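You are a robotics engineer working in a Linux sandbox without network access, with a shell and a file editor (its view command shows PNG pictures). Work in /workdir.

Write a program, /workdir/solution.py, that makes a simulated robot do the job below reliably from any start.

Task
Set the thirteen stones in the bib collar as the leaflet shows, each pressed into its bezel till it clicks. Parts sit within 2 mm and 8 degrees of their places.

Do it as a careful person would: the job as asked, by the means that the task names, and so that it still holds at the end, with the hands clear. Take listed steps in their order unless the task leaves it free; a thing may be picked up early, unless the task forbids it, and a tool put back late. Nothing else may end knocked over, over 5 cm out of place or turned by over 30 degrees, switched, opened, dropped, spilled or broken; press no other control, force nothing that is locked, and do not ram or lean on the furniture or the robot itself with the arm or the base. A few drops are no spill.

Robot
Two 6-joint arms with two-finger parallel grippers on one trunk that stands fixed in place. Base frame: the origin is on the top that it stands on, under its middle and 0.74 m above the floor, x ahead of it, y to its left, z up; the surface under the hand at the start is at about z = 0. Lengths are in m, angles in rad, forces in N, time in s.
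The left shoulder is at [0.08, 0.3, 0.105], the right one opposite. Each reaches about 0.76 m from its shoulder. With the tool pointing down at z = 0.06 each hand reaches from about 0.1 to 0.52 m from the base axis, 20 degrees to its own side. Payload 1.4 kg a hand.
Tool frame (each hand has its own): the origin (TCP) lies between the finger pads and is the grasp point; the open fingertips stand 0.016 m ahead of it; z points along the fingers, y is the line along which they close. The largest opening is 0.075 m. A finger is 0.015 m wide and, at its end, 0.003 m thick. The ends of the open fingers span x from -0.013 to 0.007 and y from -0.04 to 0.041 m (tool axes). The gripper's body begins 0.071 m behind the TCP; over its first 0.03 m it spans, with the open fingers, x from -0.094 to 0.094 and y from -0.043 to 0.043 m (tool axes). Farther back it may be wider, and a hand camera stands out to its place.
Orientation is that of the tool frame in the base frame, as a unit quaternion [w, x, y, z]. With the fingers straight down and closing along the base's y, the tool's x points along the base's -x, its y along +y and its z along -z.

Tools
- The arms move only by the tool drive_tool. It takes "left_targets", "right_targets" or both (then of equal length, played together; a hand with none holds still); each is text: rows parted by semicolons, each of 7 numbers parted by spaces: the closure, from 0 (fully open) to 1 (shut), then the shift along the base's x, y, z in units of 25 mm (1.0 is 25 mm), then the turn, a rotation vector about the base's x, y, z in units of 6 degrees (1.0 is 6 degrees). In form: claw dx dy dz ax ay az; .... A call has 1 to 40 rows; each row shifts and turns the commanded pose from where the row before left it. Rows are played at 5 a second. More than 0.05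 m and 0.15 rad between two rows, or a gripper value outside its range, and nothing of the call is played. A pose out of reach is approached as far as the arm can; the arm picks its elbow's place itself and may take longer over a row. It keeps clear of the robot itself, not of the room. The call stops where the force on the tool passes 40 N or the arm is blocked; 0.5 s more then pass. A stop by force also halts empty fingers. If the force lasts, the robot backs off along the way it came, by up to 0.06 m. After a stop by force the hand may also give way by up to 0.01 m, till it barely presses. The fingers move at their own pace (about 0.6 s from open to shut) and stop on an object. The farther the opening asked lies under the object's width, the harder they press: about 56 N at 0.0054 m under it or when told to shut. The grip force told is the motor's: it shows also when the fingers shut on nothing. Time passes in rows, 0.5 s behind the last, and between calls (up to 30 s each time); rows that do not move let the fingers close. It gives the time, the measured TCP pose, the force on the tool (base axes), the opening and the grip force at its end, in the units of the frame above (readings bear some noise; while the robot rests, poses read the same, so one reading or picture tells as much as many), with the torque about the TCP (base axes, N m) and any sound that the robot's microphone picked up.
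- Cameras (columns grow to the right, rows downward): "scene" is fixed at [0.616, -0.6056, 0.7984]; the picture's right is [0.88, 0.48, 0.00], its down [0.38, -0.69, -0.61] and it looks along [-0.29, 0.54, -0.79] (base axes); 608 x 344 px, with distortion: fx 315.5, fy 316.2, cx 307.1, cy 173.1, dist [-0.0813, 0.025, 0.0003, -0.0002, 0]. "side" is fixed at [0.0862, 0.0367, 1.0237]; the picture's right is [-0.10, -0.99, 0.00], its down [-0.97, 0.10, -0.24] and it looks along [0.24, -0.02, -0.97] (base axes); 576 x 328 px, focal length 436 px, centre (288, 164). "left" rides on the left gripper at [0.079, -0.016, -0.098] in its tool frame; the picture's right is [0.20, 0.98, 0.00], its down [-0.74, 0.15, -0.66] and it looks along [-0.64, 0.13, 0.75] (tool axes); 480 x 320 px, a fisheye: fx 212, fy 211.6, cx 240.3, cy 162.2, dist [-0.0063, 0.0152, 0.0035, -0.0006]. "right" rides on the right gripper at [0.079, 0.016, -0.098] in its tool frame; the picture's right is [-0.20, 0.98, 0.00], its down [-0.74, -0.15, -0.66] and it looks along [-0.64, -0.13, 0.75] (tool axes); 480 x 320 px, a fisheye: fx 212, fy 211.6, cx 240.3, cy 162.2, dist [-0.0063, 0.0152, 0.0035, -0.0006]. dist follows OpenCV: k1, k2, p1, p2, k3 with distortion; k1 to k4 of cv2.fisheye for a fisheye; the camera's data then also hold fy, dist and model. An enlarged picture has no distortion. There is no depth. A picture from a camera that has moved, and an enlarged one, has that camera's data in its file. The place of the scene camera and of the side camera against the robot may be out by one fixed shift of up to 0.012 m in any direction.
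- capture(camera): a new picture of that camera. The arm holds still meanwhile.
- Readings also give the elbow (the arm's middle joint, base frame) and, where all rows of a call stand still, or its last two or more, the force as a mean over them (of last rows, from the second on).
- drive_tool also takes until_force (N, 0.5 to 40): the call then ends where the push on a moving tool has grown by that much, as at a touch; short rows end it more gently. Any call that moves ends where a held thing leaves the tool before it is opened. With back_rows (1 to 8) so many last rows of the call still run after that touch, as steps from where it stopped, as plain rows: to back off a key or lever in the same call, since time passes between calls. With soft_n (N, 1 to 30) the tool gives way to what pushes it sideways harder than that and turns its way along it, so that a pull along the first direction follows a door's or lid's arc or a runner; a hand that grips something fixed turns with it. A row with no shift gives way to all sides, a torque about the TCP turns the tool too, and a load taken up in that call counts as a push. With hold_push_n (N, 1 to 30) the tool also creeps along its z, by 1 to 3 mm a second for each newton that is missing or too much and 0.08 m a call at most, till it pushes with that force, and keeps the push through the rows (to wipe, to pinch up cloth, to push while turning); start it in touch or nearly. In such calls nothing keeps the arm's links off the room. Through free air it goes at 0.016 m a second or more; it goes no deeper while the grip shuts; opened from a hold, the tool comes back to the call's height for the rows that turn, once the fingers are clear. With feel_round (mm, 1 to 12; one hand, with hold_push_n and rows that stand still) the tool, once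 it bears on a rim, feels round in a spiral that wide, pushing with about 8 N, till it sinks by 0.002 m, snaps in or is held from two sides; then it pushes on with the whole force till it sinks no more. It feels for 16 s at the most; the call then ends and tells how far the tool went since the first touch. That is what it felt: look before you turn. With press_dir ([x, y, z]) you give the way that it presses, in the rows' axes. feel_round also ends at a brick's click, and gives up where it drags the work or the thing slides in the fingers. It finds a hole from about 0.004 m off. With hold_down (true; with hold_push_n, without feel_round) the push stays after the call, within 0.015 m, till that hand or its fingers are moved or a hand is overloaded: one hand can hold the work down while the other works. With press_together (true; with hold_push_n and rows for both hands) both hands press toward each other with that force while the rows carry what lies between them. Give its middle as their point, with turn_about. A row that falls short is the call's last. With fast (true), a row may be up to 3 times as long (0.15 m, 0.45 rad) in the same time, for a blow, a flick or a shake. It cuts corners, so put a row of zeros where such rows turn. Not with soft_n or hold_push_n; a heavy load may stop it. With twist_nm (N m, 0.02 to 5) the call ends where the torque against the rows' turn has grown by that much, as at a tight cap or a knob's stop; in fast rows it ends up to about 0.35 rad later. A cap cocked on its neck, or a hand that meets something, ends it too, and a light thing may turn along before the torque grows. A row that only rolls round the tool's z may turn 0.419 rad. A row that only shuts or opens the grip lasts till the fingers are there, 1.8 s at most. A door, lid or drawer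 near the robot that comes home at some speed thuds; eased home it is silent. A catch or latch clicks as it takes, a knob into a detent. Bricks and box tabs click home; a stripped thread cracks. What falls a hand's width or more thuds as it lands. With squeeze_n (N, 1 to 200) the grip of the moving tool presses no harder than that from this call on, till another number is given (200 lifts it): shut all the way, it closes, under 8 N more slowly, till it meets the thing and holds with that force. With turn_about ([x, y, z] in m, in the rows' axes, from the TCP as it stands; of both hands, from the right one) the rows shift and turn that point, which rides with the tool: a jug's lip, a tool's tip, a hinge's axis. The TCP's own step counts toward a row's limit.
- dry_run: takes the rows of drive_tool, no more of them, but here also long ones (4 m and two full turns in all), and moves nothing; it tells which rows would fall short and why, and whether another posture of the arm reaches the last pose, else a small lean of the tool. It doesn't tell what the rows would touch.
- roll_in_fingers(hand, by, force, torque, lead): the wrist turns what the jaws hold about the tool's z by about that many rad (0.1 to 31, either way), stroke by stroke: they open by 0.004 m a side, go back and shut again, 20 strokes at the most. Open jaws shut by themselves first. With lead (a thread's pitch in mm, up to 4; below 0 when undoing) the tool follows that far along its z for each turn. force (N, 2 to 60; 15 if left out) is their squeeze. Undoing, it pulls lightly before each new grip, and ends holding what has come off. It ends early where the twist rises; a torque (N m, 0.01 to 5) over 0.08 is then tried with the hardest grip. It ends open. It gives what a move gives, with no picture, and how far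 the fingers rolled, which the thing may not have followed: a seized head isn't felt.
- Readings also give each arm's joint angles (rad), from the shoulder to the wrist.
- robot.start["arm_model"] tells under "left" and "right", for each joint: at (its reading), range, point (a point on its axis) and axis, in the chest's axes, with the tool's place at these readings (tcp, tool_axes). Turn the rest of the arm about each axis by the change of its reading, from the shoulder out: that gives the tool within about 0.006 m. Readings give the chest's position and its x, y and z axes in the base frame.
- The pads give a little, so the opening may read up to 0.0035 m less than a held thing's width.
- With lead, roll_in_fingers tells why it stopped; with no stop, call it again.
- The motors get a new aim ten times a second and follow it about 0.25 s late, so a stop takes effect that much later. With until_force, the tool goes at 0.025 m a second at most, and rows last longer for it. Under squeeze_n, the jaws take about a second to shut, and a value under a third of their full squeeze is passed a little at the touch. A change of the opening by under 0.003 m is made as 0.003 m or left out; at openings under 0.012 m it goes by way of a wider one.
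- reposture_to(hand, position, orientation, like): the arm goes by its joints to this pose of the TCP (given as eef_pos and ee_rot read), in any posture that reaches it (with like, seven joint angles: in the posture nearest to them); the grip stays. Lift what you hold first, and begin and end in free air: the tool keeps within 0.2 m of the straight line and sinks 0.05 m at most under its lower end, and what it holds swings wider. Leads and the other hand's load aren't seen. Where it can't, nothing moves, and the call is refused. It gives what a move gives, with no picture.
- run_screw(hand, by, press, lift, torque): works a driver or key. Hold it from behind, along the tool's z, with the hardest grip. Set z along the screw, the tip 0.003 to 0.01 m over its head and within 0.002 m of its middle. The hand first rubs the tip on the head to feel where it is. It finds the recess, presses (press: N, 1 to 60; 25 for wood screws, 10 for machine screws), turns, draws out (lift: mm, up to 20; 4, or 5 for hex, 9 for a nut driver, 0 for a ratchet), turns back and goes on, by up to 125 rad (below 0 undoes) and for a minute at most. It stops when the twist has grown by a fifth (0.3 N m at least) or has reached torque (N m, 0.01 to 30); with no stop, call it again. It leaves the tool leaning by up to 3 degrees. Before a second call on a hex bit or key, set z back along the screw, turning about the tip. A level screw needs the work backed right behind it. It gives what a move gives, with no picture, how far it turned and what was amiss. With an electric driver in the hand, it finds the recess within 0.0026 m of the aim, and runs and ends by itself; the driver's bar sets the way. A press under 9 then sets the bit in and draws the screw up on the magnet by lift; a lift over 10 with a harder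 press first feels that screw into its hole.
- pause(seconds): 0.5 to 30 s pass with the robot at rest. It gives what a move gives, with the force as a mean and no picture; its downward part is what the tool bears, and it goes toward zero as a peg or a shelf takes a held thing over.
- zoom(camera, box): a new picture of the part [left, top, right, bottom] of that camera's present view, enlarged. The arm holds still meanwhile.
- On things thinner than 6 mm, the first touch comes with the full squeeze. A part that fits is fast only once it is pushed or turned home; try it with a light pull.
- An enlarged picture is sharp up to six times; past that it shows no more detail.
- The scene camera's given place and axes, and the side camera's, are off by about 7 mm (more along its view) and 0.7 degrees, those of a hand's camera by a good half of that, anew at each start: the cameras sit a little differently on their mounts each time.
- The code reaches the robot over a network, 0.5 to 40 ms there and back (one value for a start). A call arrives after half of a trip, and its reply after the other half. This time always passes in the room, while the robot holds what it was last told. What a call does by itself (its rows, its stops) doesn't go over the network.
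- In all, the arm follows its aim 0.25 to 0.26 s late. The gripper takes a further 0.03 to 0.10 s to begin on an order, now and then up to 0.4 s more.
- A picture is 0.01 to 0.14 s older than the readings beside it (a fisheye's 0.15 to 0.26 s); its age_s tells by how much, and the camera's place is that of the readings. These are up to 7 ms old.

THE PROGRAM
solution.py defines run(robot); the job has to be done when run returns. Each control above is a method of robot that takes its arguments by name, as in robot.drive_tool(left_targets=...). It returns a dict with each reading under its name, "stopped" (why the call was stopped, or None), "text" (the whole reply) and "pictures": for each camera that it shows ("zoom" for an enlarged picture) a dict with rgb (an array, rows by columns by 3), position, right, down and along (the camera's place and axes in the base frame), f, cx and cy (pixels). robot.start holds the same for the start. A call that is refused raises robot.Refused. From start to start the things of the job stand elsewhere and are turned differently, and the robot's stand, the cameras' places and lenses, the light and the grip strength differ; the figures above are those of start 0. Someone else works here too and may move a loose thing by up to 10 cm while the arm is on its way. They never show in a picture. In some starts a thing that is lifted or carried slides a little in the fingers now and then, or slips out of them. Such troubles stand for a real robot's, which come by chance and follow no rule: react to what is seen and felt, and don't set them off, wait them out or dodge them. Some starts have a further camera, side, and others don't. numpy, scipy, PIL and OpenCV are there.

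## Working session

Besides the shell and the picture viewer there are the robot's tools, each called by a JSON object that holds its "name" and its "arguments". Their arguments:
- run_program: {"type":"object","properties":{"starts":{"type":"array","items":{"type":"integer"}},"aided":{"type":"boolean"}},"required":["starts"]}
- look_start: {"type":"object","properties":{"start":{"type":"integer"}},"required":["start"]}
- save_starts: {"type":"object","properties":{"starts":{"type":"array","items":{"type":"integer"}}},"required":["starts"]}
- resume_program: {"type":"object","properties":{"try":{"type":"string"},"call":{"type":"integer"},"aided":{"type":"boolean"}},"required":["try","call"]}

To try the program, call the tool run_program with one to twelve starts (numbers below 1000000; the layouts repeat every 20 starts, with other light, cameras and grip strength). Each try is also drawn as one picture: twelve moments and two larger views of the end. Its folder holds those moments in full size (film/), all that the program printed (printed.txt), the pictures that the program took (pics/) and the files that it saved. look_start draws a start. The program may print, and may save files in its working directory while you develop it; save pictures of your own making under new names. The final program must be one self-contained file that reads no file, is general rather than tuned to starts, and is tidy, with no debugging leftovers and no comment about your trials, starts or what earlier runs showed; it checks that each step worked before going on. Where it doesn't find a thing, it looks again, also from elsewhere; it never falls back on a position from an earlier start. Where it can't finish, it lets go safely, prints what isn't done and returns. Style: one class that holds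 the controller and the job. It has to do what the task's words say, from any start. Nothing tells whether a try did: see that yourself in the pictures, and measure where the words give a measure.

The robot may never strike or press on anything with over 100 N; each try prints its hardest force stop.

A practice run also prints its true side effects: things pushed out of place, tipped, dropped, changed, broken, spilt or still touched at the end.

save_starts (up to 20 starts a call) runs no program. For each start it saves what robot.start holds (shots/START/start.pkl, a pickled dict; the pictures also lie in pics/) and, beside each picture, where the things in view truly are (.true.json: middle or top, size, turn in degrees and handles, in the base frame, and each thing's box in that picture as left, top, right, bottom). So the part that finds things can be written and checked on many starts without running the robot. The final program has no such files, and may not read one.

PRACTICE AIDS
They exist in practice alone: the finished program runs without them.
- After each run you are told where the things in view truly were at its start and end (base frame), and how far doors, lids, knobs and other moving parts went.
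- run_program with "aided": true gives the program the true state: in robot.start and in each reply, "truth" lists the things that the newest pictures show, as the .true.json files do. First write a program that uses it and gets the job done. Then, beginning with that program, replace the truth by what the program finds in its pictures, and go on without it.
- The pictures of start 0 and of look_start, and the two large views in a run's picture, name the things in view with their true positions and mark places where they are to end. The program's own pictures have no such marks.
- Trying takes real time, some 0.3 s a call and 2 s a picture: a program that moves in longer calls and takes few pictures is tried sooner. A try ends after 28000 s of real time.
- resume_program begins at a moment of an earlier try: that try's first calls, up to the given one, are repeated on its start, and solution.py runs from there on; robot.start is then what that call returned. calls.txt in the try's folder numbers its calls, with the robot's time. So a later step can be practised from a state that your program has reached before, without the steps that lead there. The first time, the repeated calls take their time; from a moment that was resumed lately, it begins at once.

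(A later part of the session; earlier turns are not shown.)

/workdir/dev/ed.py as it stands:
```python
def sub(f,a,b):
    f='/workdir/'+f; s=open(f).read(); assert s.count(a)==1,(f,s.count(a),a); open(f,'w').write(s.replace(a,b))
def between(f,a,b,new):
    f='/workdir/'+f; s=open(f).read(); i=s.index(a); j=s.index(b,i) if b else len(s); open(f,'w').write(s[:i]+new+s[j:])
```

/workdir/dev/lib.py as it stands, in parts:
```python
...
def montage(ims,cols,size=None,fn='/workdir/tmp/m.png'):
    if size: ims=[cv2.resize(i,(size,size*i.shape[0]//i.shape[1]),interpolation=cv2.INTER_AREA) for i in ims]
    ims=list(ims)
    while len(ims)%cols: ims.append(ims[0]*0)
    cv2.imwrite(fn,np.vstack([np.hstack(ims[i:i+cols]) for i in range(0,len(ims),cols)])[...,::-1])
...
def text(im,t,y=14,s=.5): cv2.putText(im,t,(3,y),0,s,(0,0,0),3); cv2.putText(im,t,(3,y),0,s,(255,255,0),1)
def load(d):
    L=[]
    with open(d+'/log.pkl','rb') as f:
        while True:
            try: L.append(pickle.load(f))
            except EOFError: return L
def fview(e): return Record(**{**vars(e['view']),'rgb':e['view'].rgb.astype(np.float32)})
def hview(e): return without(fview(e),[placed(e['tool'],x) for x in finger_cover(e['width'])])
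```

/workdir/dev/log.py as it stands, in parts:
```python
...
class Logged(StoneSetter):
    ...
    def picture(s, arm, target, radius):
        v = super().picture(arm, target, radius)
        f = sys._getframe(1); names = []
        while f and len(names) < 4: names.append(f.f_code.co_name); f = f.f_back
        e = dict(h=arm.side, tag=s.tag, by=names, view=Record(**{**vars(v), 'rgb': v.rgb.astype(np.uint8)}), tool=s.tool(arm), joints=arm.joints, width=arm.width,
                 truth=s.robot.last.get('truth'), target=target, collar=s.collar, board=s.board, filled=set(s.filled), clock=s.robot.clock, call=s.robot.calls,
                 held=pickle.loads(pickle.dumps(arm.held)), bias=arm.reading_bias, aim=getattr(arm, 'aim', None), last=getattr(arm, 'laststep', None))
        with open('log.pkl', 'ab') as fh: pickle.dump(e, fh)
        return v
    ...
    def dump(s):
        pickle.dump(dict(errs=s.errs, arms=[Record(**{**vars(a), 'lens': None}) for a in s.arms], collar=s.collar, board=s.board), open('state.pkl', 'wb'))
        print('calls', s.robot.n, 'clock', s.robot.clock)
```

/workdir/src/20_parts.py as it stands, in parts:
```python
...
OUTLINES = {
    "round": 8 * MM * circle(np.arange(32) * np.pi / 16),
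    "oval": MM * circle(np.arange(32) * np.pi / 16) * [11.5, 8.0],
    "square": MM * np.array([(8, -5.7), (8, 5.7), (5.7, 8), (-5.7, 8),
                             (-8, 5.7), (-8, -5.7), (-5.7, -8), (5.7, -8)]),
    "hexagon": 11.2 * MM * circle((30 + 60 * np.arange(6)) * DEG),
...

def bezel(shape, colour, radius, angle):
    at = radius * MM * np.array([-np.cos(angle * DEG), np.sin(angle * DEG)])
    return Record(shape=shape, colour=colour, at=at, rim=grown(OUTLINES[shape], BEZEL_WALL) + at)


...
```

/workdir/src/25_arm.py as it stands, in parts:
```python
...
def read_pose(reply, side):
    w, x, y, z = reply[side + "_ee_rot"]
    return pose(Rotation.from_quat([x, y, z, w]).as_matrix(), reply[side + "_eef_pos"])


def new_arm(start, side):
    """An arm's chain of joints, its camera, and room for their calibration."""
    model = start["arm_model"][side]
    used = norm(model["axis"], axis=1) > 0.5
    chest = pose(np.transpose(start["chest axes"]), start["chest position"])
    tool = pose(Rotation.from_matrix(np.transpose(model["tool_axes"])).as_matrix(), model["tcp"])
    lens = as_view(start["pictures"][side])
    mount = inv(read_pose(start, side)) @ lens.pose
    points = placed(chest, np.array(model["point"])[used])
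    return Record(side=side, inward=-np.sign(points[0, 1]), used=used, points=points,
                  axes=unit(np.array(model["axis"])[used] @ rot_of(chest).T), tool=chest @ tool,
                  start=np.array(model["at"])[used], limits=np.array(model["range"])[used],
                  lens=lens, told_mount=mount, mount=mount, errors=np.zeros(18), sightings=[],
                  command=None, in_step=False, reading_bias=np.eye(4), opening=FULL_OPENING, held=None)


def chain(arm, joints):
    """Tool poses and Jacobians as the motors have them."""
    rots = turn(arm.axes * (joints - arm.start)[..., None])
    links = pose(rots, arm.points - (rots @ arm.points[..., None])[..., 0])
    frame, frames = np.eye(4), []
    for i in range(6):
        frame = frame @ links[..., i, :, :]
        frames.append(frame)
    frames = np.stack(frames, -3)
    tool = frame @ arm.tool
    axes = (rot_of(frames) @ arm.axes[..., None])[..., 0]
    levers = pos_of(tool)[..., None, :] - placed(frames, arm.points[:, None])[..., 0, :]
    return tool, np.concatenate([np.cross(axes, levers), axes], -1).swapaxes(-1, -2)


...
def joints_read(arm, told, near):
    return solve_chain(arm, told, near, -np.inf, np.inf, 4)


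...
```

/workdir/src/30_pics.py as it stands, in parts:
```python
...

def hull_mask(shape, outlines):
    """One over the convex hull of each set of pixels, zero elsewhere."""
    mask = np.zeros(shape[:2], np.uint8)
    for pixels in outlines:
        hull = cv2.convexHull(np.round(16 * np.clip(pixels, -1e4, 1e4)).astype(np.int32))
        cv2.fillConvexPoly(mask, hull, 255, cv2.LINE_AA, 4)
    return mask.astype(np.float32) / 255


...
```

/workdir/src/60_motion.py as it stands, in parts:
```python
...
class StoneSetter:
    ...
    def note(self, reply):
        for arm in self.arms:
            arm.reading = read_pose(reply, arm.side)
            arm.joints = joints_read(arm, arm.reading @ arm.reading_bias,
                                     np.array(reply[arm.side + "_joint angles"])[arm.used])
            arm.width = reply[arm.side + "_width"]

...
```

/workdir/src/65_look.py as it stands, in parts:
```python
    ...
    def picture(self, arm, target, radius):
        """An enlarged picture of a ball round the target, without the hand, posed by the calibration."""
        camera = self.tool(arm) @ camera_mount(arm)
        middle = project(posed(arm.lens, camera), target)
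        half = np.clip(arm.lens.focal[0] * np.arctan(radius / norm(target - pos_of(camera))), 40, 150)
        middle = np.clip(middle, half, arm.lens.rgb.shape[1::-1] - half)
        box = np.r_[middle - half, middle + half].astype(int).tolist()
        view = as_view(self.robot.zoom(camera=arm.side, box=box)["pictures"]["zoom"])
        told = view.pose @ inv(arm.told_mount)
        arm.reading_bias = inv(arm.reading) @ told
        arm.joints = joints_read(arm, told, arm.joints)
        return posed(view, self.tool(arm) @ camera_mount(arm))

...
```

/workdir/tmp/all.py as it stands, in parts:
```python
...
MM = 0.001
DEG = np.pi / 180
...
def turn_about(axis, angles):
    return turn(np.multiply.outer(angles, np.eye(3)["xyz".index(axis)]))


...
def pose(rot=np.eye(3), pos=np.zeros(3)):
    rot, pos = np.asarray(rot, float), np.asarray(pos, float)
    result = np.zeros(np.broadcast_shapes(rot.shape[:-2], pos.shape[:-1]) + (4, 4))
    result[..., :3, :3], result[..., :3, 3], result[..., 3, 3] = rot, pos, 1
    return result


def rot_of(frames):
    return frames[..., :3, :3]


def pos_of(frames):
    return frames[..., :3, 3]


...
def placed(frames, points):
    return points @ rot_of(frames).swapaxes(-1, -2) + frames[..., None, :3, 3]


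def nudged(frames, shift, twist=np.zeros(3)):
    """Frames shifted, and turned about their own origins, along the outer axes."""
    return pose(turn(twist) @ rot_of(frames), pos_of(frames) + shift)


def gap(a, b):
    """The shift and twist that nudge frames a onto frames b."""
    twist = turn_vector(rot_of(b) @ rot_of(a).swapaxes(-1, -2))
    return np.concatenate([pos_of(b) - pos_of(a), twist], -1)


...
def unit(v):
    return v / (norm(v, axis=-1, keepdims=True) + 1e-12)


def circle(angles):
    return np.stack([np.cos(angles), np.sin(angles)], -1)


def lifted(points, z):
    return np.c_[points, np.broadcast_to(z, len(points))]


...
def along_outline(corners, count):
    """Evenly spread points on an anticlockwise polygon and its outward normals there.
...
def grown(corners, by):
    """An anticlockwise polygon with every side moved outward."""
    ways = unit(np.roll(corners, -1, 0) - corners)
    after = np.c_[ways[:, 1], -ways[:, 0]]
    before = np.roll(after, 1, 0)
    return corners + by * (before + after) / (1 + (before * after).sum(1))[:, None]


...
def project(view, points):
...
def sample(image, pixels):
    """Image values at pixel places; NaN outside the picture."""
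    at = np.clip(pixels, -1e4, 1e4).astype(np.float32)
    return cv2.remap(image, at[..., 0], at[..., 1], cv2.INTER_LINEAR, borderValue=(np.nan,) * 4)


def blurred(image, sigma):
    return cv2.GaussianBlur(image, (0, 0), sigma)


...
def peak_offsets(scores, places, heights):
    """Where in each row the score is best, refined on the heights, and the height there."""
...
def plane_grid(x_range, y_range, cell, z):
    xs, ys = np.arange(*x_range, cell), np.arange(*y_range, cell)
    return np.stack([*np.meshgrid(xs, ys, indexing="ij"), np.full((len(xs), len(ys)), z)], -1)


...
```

```bash
cd /workdir; python3 - <<'E'
exec(open('/workdir/dev/ed.py').read())
sub('src/25_arm.py','reading_bias=np.eye(4)','bias=np.zeros(3), pairs=[]')
sub('src/60_motion.py','''            arm.reading = read_pose(reply, arm.side)
            arm.joints = joints_read(arm, arm.reading @ arm.reading_bias,
                                     np.array(reply[arm.side + "_joint angles"])[arm.used])
''','''            arm.reading = nudged(read_pose(reply, arm.side), -arm.bias)
            arm.joints = joints_read(arm, arm.reading, np.array(reply[arm.side + "_joint angles"])[arm.used])
''')
sub('src/65_look.py','''        told = view.pose @ inv(arm.told_mount)
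        arm.reading_bias = inv(arm.reading) @ told
        arm.joints = joints_read(arm, told, arm.joints)
''','''        learn_bias(arm, view.pose)
        arm.joints = joints_read(arm, arm.reading, arm.joints)
''')
sub('src/25_arm.py','''def chain(arm, joints):''','''def learn_bias(arm, camera):
    """The told tool position is off by a fixed shift and the told camera is not: tell the two apart."""
    arm.pairs.append((rot_of(arm.reading), pos_of(camera) - pos_of(arm.reading) - arm.bias))
    matrix = np.vstack([np.c_[rot, -np.eye(3)] for rot, _ in arm.pairs] + [0.15 * np.eye(6)[3:]])
    solution = np.linalg.lstsq(matrix, np.hstack([shift for _, shift in arm.pairs] + [np.zeros(3)]), rcond=None)[0]
    arm.told_mount, arm.bias = pose(rot_of(arm.told_mount), solution[:3]), solution[3:]
    arm.reading = camera @ inv(arm.told_mount)


def chain(arm, joints):''')
sub('dev/log.py','bias=arm.reading_bias','bias=arm.bias')
E
cat > tmp/s0.py <<'E'
exec(open('/workdir/dev/lib.py').read())
import glob
D=[]
for d in sorted(glob.glob('runs/014*')):
    for e in load(d):
        if 'stone' in e['tag']:
            c=[t for t in e['truth'] if t['name']==e['tag'] and norm(np.array(t['centre'])-e['target'])<.01]
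            if not c: print('moved/hidden',d,e['tag']); continue
            e['t']=c[0]; e['run']=d.split('start')[1]; del e['truth']; e['colour'],e['shape']=e['tag'].split()[:2]; D.append(e)
pickle.dump(D,open('tmp/stones.pkl','wb')); print(len(D))
ims=[]
def crop(e,half=.019):
    v=fview(e); u=project(v,np.array(e['t']['centre'])); r=int(half*v.focal[0]/norm(pos_of(v.pose)-e['t']['centre']))
    im=cv2.resize(cv2.getRectSubPix(e['view'].rgb,(2*r,2*r),tuple(u)),(165,165),interpolation=cv2.INTER_AREA); d=unit(pos_of(v.pose)-e['t']['centre'])
    text(im,'%s %d a%d'%(e['run'],e['t']['tilt'],np.degrees(np.arccos(d[2]))),12,.4); return im
for sh in ('round','square','hexagon','oval','drop'):
    ims+=[crop(e) for e in D if e['shape']==sh and e['t']['tilt']==0][:16 if sh=='oval' else 8]
ims+=[crop(e) for e in D if e['t']['tilt']]
montage(ims,8)
E
python3 tmp/s0.py
```

```text
moved/hidden runs/014_start10 blue square stone
moved/hidden runs/014_start10 blue square stone
206
```

View /workdir/tmp/m.png

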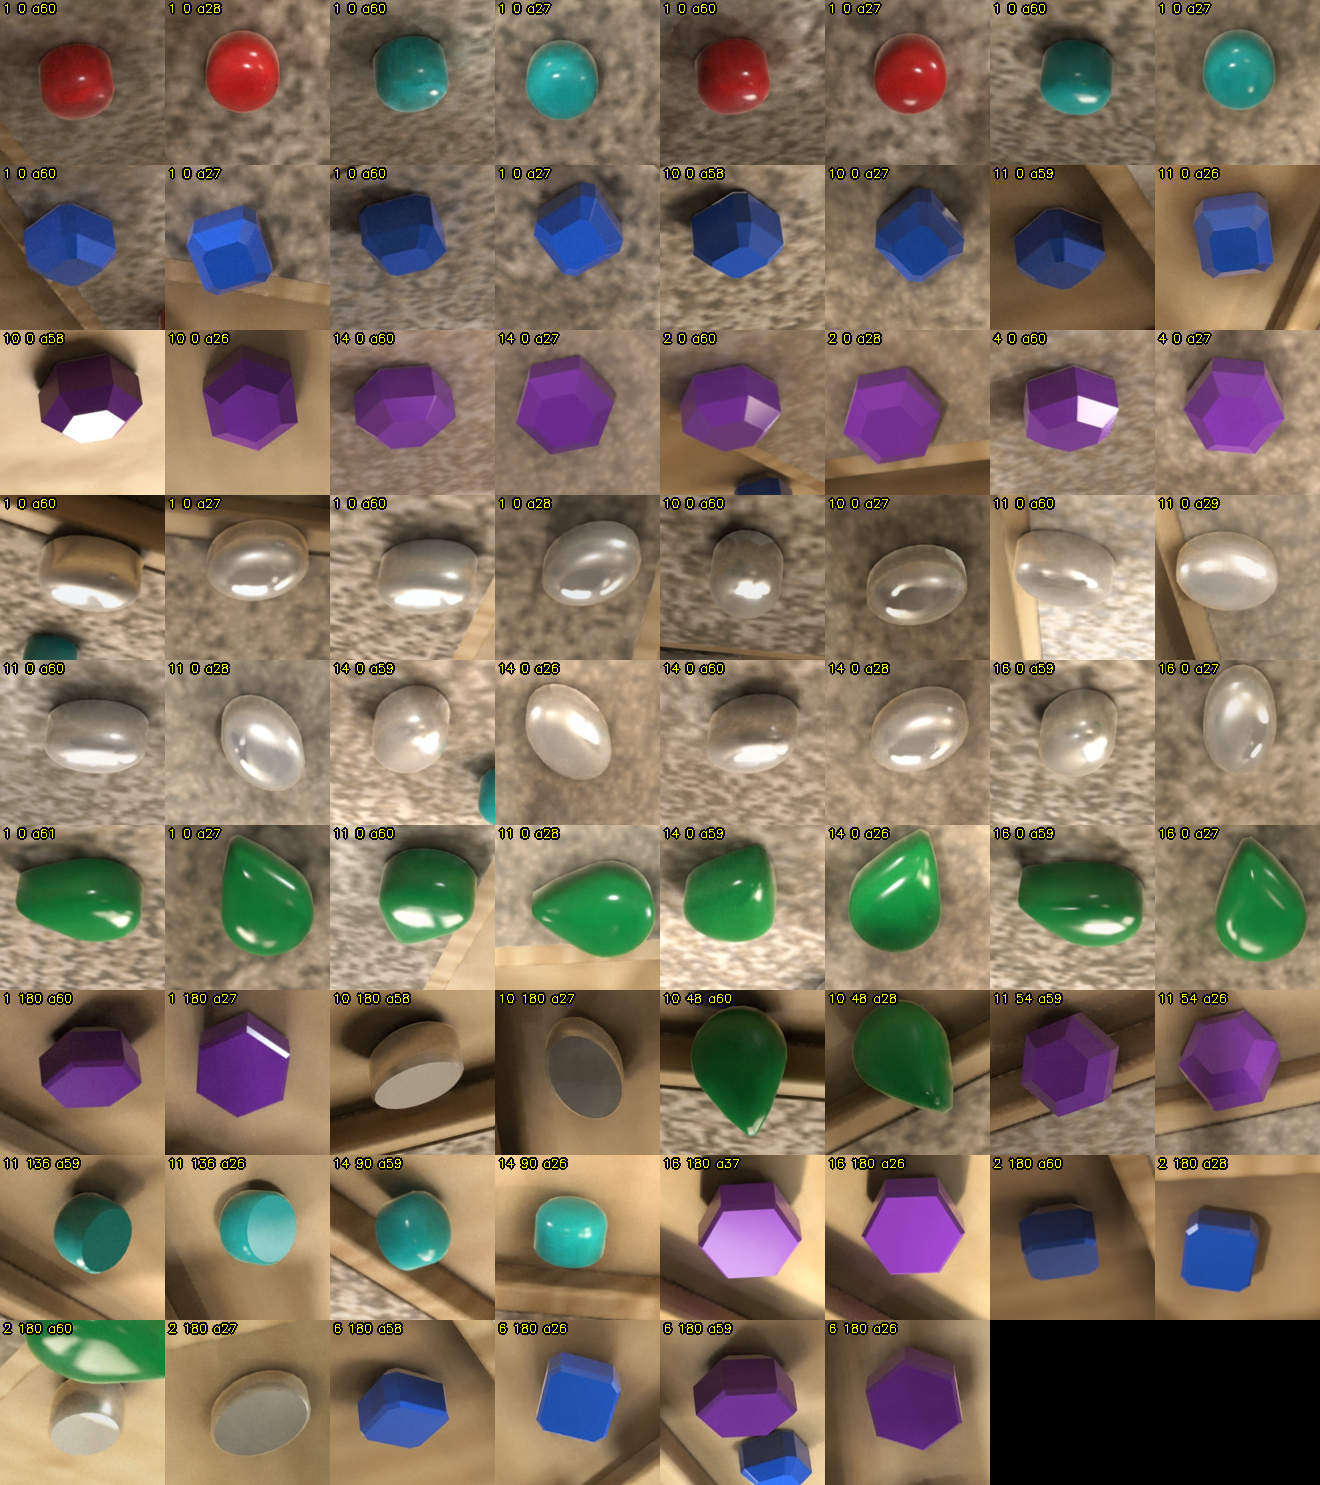

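```bash
cd /workdir; cat > tmp/s1.py <<'E'
exec(open('/workdir/dev/lib.py').read())
np.set_printoptions(precision=2)
D=pickle.load(open('tmp/stones.pkl','rb'))
def chroma(rgb):
    l=np.log(rgb+8); return np.stack([(l[...,0]-l[...,2])/2**.5,(2*l[...,1]-l[...,0]-l[...,2])/6**.5],-1)
S={}
for e in D:
    v=hview(e); P=np.array(e['t']['centre']); u=project(v,P); k=v.focal[0]/norm(pos_of(v.pose)-P)*MM
    yy,xx=np.mgrid[:480,:480]; r=np.hypot(xx-u[0],yy-u[1])/k; c=chroma(blurred(v.rgb,1.5))
    a=np.nanmedian(c[r<6],0); b=np.nanmedian(c[(r>16)&(r<24)],0); on=P[2]>.016
    S.setdefault(e['colour'],[]).append(a); S.setdefault('bg mat' if on else 'bg table',[]).append(b)
    if e['colour']=='white': S.setdefault('white-bg',[]).append(a-b)
for k,a in S.items():
    a=np.array(a); ang=np.degrees(np.arctan2(a[:,1],a[:,0])); ang=np.where(ang<-90,ang+360,ang)
    print(k,len(a),'med',np.median(a,0),'min',a.min(0),'max',a.max(0),'ang',np.percentile(ang,[0,50,100]).round(),'mag',np.percentile(norm(a,axis=1),[0,50,100]))
ims=[]
for d in ('1','10','16','2'):
    L=[e for e in load('runs/014_start'+d) if e['tag']=='tile']; B=L[0]['board']
    g=plane_grid((-.34,.2),(-.52,.52),1.6*MM,.014); im=np.zeros(g.shape,np.float32); best=np.full(g.shape[:2],9.)
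    for e in L:
        v=hview(e); v.rgb=blurred(v.rgb,1.2); G=placed(B,g); p=sample(v.rgb,project(v,G)); dist=np.where(np.isfinite(p[...,0]),norm(G-e['target'],axis=2),9); m=dist<best; im[m]=p[m]; best[m]=dist[m]
    ims.append(im[::-1,::-1].astype(np.uint8))
montage(ims,2)
E
python3 tmp/s1.py
```

```text
blue 30 med [-0.8  -0.05] min [-1.11 -0.12] max [-0.44  0.03] ang [178. 184. 195.] mag [0.46 0.8  1.11]
bg mat 168 med [0.23 0.03] min [ 0.16 -0.01] max [0.38 0.07] ang [-2.  6. 12.] mag [0.16 0.23 0.38]
red 32 med [ 0.96 -0.45] min [ 0.27 -0.54] max [1.08 0.06] ang [-28. -25.   9.] mag [0.27 1.06 1.19]
teal 64 med [-0.71  0.48] min [-0.96  0.05] max [0.14 0.6 ] ang [ 20. 146. 149.] mag [0.15 0.85 1.13]
purple 16 med [-0.14 -0.68] min [-0.21 -0.75] max [-0.03 -0.31] ang [254. 257. 266.] mag [0.33 0.7  0.78]
bg table 38 med [0.35 0.05] min [0.25 0.03] max [0.45 0.07] ang [ 6.  8. 14.] mag [0.25 0.36 0.45]
green 16 med [-0.33  0.78] min [-0.54  0.03] max [0.   0.92] ang [ 81. 113. 120.] mag [0.03 0.86 1.06]
yellow 16 med [1.29 0.48] min [1.07 0.33] max [1.61 0.68] ang [17. 21. 23.] mag [1.12 1.38 1.75]
white 32 med [0.13 0.01] min [0.07 0.  ] max [0.24 0.05] ang [ 2.  5. 13.] mag [0.07 0.14 0.24]
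white-bg 32 med [-0.09 -0.02] min [-0.22 -0.04] max [0.02 0.  ] ang [-60. 190. 202.] mag [0.01 0.09 0.23]
```

View /workdir/tmp/m.png

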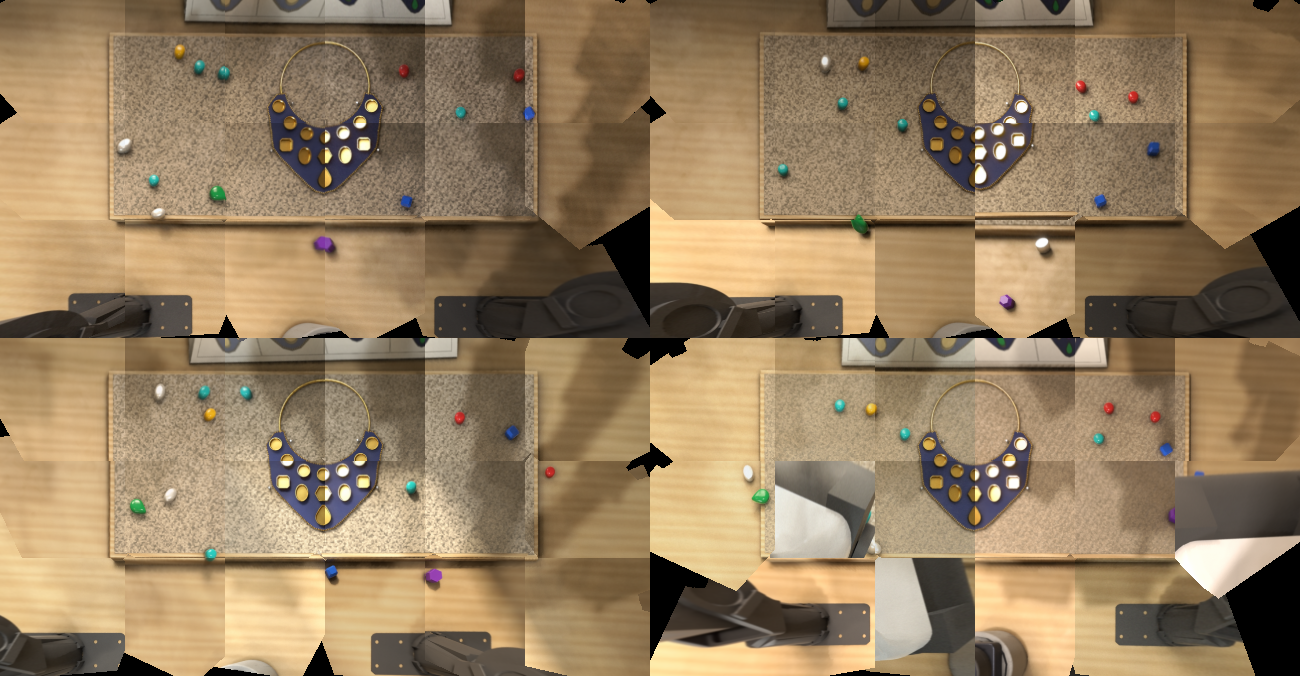

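```bash
cd /workdir; python3 - <<'E'
exec(open('/workdir/dev/ed.py').read())
sub('src/20_parts.py','''

def bezel(''','''
# Log-colour of the stones and of mat and table: (red against blue, green against both).
COLOURS = {"red": (0.96, -0.45), "yellow": (1.29, 0.48), "green": (-0.33, 0.78), "teal": (-0.71, 0.48),
           "blue": (-0.8, -0.05), "purple": (-0.14, -0.68), "white": (0.1, 0.01)}
BACKGROUND = np.array([0.27, 0.035])


def stone_body(shape, chamfer=1.0, girdle=8.0, table=0.55):
    """A stone's corners about its middle: foot, wall, and a flat-topped crown or a dome."""
    outline = OUTLINES[shape]
    crown = [(1.0, table)] if shape in ("square", "hexagon") else circle(DEG * np.array([65, 42, 20, 3]))
    rings = [lifted(grown(outline, -chamfer * MM), -6 * MM), lifted(outline, (chamfer - 6) * MM)]
    rings += [lifted(outline * scale, (girdle - 6 + (12 - girdle) * rise) * MM) for rise, scale in [(0, 1), *crown]]
    return np.vstack(rings)


BODIES = {shape: stone_body(shape) for shape in OUTLINES}


def bezel(''')
sub('src/30_pics.py','''def hull_mask(''','''def chroma(rgb):
    red, green, blue = np.moveaxis(np.log(rgb + 8), -1, 0)
    return np.stack([(red - blue) / 2**0.5, (2 * green - red - blue) / 6**0.5], -1)


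def hull_mask(''')
E
cat > src/45_stone.py <<'E'


# ---------------------------------------------------------------- seeing a stone

CLOSE_CELL = 0.15 * MM
CLOSE_SIZE = 384
EDGE_WAYS = circle(np.arange(24) * 15 * DEG)


def close_up(view, target, colour):
    """A view straight at the target at a fixed scale, with a map of the stone's edges for each direction."""
    ahead = target - pos_of(view.pose)
    right = unit(np.cross(view.pose[:3, 1], ahead))
    rot = np.c_[right, np.cross(unit(ahead), right), unit(ahead)]
    across = (np.arange(CLOSE_SIZE) - CLOSE_SIZE / 2) * CLOSE_CELL
    rgb = sample(view.rgb, project(view, target + across[:, None] * rot[:, 0] + across[:, None, None] * rot[:, 1]))
    return Record(rgb=rgb, pose=pose(rot, pos_of(view.pose)), focal=np.full(2, norm(ahead) / CLOSE_CELL),
                  centre=np.full(2, CLOSE_SIZE / 2), model=None, dist=None, edges=edge_maps(rgb, colour))


def edge_maps(rgb, colour):
    """From 0 to 1: a sharp edge, or one with the stone's colour behind it. NaN where nothing is seen."""
    hidden = cv2.dilate(np.isnan(rgb[..., 0]).astype(np.uint8), np.ones((5, 5), np.uint8)) > 0
    seen = blurred(np.float32(~np.isnan(rgb)), 3)
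    rgb = np.where(np.isnan(rgb), blurred(np.nan_to_num(rgb), 3) / (seen + 1e-4), rgb)
    light = np.log(rgb.mean(2) + 15)
    tint = chroma(rgb) @ np.float32(unit(COLOURS[colour] - BACKGROUND))
    cells = np.stack(np.meshgrid(*[np.arange(-10, 11)] * 2), -1)
    sharp, tinted = [], []
    for way in EDGE_WAYS[:12]:
        out, along = cells @ way, cells @ [-way[1], way[0]]
        fine, middle, broad = (out * np.exp(-0.5 * (out / width)**2 - 0.5 * (along / 3.5)**2) for width in (0.9, 1.3, 2.4))
        fine, middle, broad = (kernel / (kernel * out).sum() for kernel in (fine, middle, broad))
        sharp.append(np.abs(cv2.filter2D(light, -1, fine - broad)))
        tinted.append(-cv2.filter2D(tint, -1, middle))
    sharp, tinted = np.array(sharp * 2), np.concatenate([tinted, np.negative(tinted)])
    grain = [np.median(np.abs(m[:12, ::4, ::4][:, ~hidden[::4, ::4]])) if not hidden[::4, ::4].all() else 1.0
             for m in (sharp, tinted)]
    strength = (sharp / (4 * grain[0] + 0.001))**2 + (tinted.clip(0) / (4 * grain[1] + 0.002))**2
    return np.where(hidden, np.nan, strength).astype(np.float32)
E
cat > tmp/s2.py <<'E'
exec(open('/workdir/dev/lib.py').read())
D=pickle.load(open('tmp/stones.pkl','rb')); ims=[]
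W=[e for e in D if e['colour']=='white']
for e in W[:20]+[e for e in D if e['t']['tilt'] and e['colour']!='white'][:4]:
    t=time.time(); c=close_up(hview(e),np.array(e['t']['centre']),e['colour']); t=time.time()-t
    m=np.nan_to_num(c.edges); m=m/(1+m); k=m.max(0)
    ims.append(np.repeat((k**2*255).astype(np.uint8)[82:302,82:302,None],3,2))
print(t); montage(ims,6)
E
python3 tmp/s2.py
```

```text
0.13506031036376953
```

View /workdir/tmp/m.png

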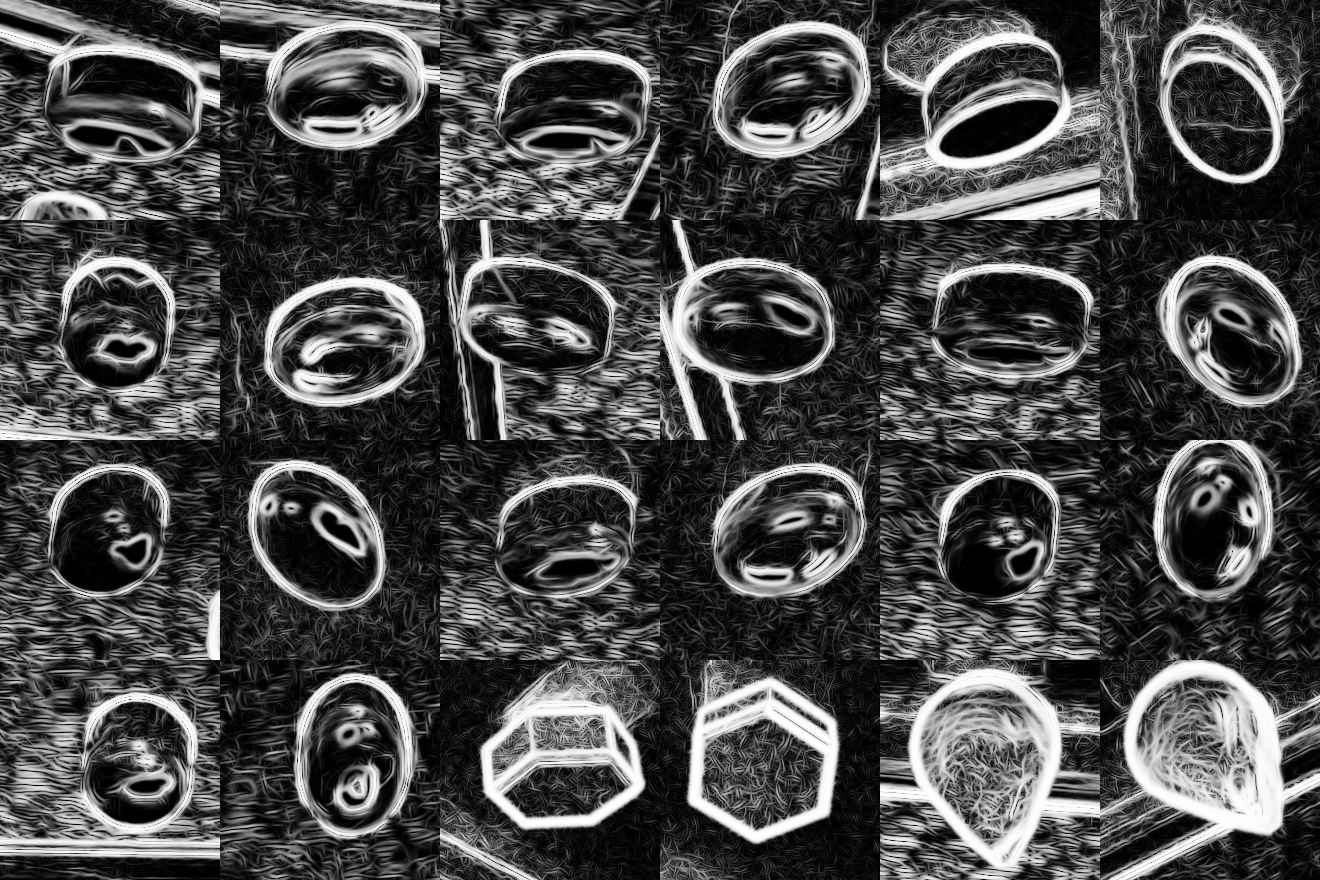

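```bash
cd /workdir; python3 - <<'E'
exec(open('/workdir/dev/ed.py').read())
between('src/45_stone.py','def edge_maps',None,'''def edge_maps(rgb, colour):
    """From 0 to 1: a sharp edge, or one with the stone's colour behind it. NaN where nothing is seen."""
    unseen = np.isnan(rgb[..., 0])
    hidden = cv2.dilate(unseen.astype(np.uint8), np.ones((5, 5), np.uint8)) > 0
    filler = blurred(np.nan_to_num(rgb), 3) / (blurred(np.float32(~unseen), 3)[..., None] + 1e-4)
    rgb = np.where(unseen[..., None], filler, rgb)
    light = np.log(rgb.mean(2) + 15)
    tint = chroma(rgb) @ np.float32(unit(COLOURS[colour] - BACKGROUND))
    sharp_worth, tint_worth, tint_floor = (1.0, 0.6, 0.005) if colour == "white" else (0.6, 1.0, 0.025)
    cells = np.stack(np.meshgrid(*[np.arange(-10, 11)] * 2), -1)
    maps = []
    for way in EDGE_WAYS:
        out, along = cells @ way, cells @ [-way[1], way[0]]
        kernels = [out * np.exp(-0.5 * (out / width)**2 - 0.5 * (along / 3.5)**2) for width in (0.9, 1.3, 2.4)]
        fine, middle, broad = (kernel / (kernel * out).sum() for kernel in kernels)
        across = np.uint8((np.abs(out) < 4.5) & (np.abs(along) < 0.7))

        def ridge(slope, floor):
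            return slope**2 / (slope**2 + floor**2) * (slope / (cv2.dilate(slope, across) + 1e-9))**4
        sharp = np.abs(cv2.filter2D(light, -1, fine - broad))
        grain = np.median(np.r_[sharp[::4, ::4][~hidden[::4, ::4]], 0.0])
        maps.append(np.maximum(sharp_worth * ridge(sharp, 3 * grain + 0.001),
                               tint_worth * ridge(cv2.filter2D(tint, -1, -middle).clip(0), tint_floor)))
    return np.where(hidden, np.nan, maps).astype(np.float32)


def stone_edges(view, shape, stone, count):
    """Pixels along a stone's outline and its foot's rim, if that shows; their normals and their places in space."""
    corners = placed(stone, BODIES[shape])
    marks = np.c_[project(view, corners), corners]
    parts = [(marks, count)]
    if unit(pos_of(view.pose) - pos_of(stone)) @ stone[:3, 2] < -0.3:
        parts.append((marks[:len(OUTLINES[shape])], count // 2))
    found = [along_outline(part[cv2.convexHull(np.float32(part[:, :2]), returnPoints=False)[:, 0]], n) for part, n in parts]
    marks, normals = map(np.vstack, zip(*found))
    facing = np.round(np.arctan2(normals[:, 1], normals[:, 0]) / (15 * DEG)).astype(int) % len(EDGE_WAYS)
    return marks[:, :2], normals, facing, marks[:, 2:]


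def edge_profiles(close, pixels, normals, facing, places):
    at = np.clip(pixels[:, None] + normals[:, None] * places[:, None], 0, CLOSE_SIZE - 1)
    at[..., 1] += CLOSE_SIZE * facing[:, None]
    return sample(close.edges.reshape(-1, CLOSE_SIZE), at)


def edge_support(closes, shape, stones):
    """How well the edges bear out a stone's poses, one for each view: the mean, and the share of it in sight."""
    scores = []
    for close, stone in zip(closes, stones):
        pixels, normals, facing, _ = stone_edges(close, shape, stone, 72)
        scores.append(edge_profiles(close, pixels, normals, facing, np.arange(-1.5, 2, 0.5)).max(1)[:72])
    scores = np.hstack(scores)
    return np.nansum(scores) / max(np.isfinite(scores).sum(), 1), np.isfinite(scores).mean()


def refine_stone(closes, shape, stone, slack, reaches=(10, 6, 4, 3, 2.5)):
    """Fit a stone's pose to its edges, within a slack (6 x 6) of where it is expected.

    All views but the last may be out a little. Gives the pose as the last view has it, and its support."""
    expected, count = stone, len(closes)
    shifts = np.zeros((count, 3))
    for reach in reaches:
        size = 3 + 3 * count
        prior = np.eye(size) / VIEW_SLACK
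        prior[:6, :6] = inv(slack)
        rows, wanted = [prior], [-prior @ np.r_[gap(expected, stone), shifts[:-1].ravel()]]
        for i, close in enumerate(closes):
            now = nudged(stone, shifts[i])
            pixels, normals, facing, points = stone_edges(close, shape, now, 72)
            places = np.arange(-reach - 1, reach + 1.1, 0.5)
            profiles = np.nan_to_num(edge_profiles(close, pixels, normals, facing, places))
            offsets, heights = peak_offsets(profiles * np.exp(-0.5 * (places / reach)**2), places, profiles)
            weights = heights / np.hypot(1, 2 * offsets / reach) / (0.2 * reach)
            rays = points - pos_of(close.pose)
            depths = rays @ close.pose[:3, 2]
            across = normals @ rot_of(close.pose)[:, :2].T
            across -= np.outer((across * rays).sum(1) / depths, close.pose[:3, 2])
            across *= (weights * close.focal[0] / depths)[:, None] / 3
            block = np.zeros((len(points), size + 3))
            block[:, :3], block[:, 3:6] = across, np.cross(points - pos_of(now), across)
            block[:, 6 + 3 * i:9 + 3 * i] = across
            rows.append(block[:, :size])
            wanted.append(weights * offsets / 3)
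        step = np.linalg.lstsq(np.vstack(rows), np.hstack(wanted), rcond=None)[0]
        stone = nudged(stone, step[:3], step[3:6])
        shifts[:-1] += step[6:].reshape(-1, 3)
    return stone, edge_support(closes, shape, nudged(stone, shifts)), shifts
''')
sub('src/45_stone.py','CLOSE_SIZE = 384\n','CLOSE_SIZE = 384\nVIEW_SLACK = 1 * MM\n')
E
cat > tmp/s3.py <<'E'
exec(open('/workdir/dev/lib.py').read())
np.set_printoptions(precision=2)
D=pickle.load(open('tmp/stones.pkl','rb'))
def tpose(e):
    t=e['t']; R=turn_about('z',(t['yaw']+90)*DEG); return pose(R,np.array(t['centre'])-R@[.00355*(e['shape']=='drop'),0,0])
def centre(c,shape,T):
    px,n,f,_=stone_edges(c,shape,T,48); m=np.array([blurred(x,1.5) for x in np.nan_to_num(c.edges)]); r=40
    sc=sum(cv2.getRectSubPix(m[k],(2*r+1,2*r+1),tuple(p)) for p,k in zip(px,f)); i,j=np.unravel_index(sc.argmax(),sc.shape)
    return nudged(T,CLOSE_CELL*(c.pose[:3,0]*(j-r)+c.pose[:3,1]*(i-r)))
import os
out={}
for e in D:
    if e['t']['tilt']: continue
    T=tpose(e); c=close_up(hview(e),pos_of(T),e['colour']); T=centre(c,e['shape'],T)
    c2=close_up(hview(e),pos_of(T),e['colour']); c2.edges=c2.edges[:,72:312,72:312].astype(np.float16); c2.rgb=np.nan_to_num(c2.rgb[72:312,72:312]).astype(np.uint8); c2.centre=c2.centre-72
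    out.setdefault(e['shape'],[]).append((c2,T,e['run']))
    if len(out[e['shape']])>36: out[e['shape']].pop()
pickle.dump(out,open('tmp/closes.pkl','wb'))
E
time python3 tmp/s3.py
cat > tmp/s4.py <<'E'
exec(open('/workdir/dev/lib.py').read())
np.set_printoptions(precision=2)
O=pickle.load(open('tmp/closes.pkl','rb')); CLOSE_SIZE=240
for sh in O:
    for c,T,r in O[sh]: c.edges=c.edges.astype(np.float32)
def body(shape,p):
    ch,chh,g,tab,gr,pw=p; o=grown(OUTLINES[shape],gr*MM)
    crown=[(1.,tab)] if shape in('square','hexagon') else circle(DEG*np.array([65,42,20,3]))**pw
    return np.vstack([lifted(grown(o,-ch*MM),-6*MM),lifted(o,(chh-6)*MM)]+[lifted(o*s,(g-6+(12-g)*r)*MM) for r,s in [(0,1),*crown]])
def score(sh,p,keep=False):
    BODIES[sh]=body(sh,p); S=[]
    for i,(c,T,r) in enumerate(O[sh]):
        ray=unit(pos_of(T)-pos_of(c.pose)); sl=np.zeros((6,6)); sl[:3,:3]=.005*np.eye(3)-.0045*np.outer(ray,ray); sl[3:,3:]=np.diag([.002,.002,.05])
        T2,(s,_),_=refine_stone([c],sh,T,sl,(5,3,2.5)); S.append(s)
        if keep: O[sh][i]=(c,nudged(T,(pos_of(T2)-pos_of(T))-ray*(ray@(pos_of(T2)-pos_of(T))),gap(T,T2)[3:]*[0,0,1]),r)
    return np.array(S)
ims=[]
for sh in O:
    p=np.array([1,1,8,.55,0,1.]); score(sh,p,True); best=score(sh,p).mean(); b0=best; st=np.array([.3,.3,.6,.05,.1,.15])
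    for it in range(5):
        for k in range(6):
            for sg in (1,-1):
                q=p.copy(); q[k]+=sg*st[k]; s=score(sh,q).mean()
                if s>best+1e-4: p,best=q,s; break
        if it>=2: st/=1.6
    S=score(sh,p,True); print(sh,p,'%.3f -> %.3f'%(b0,best),np.sort(S)[:5])
    for c,T,r in O[sh][:6]:
        im=c.rgb.copy(); px=stone_edges(c,sh,T,60)[0]
        for u in px: cv2.circle(im,tuple(np.round(u).astype(int)),0,(255,255,0),1)
        ims.append(im[10:230,10:230])
montage(ims,6)
E
time python3 tmp/s4.py
```

```text
square [1.3  0.89 8.   0.55 0.1  1.  ] 0.897 -> 0.901 [0.83 0.83 0.84 0.86 0.88]
round [ 0.4   0.51  8.23  0.55 -0.26  0.85] 0.808 -> 0.830 [0.73 0.76 0.76 0.76 0.77]
drop [ 0.51  0.51  8.    0.55 -0.2   0.85] 0.693 -> 0.725 [0.28 0.59 0.69 0.72 0.73]
oval [0.7  0.7  8.37 0.55 0.1  1.  ] 0.754 -> 0.806 [0.27 0.67 0.69 0.75 0.77]
hexagon [ 1.42  0.88  8.    0.58 -0.06  1.  ] 0.869 -> 0.876 [0.76 0.83 0.88 0.88 0.9 ]
real	1m50.694s
user	1m49.976s
sys	0m1.116s

real	0m10.714s
user	0m10.625s
sys	0m0.240s
```

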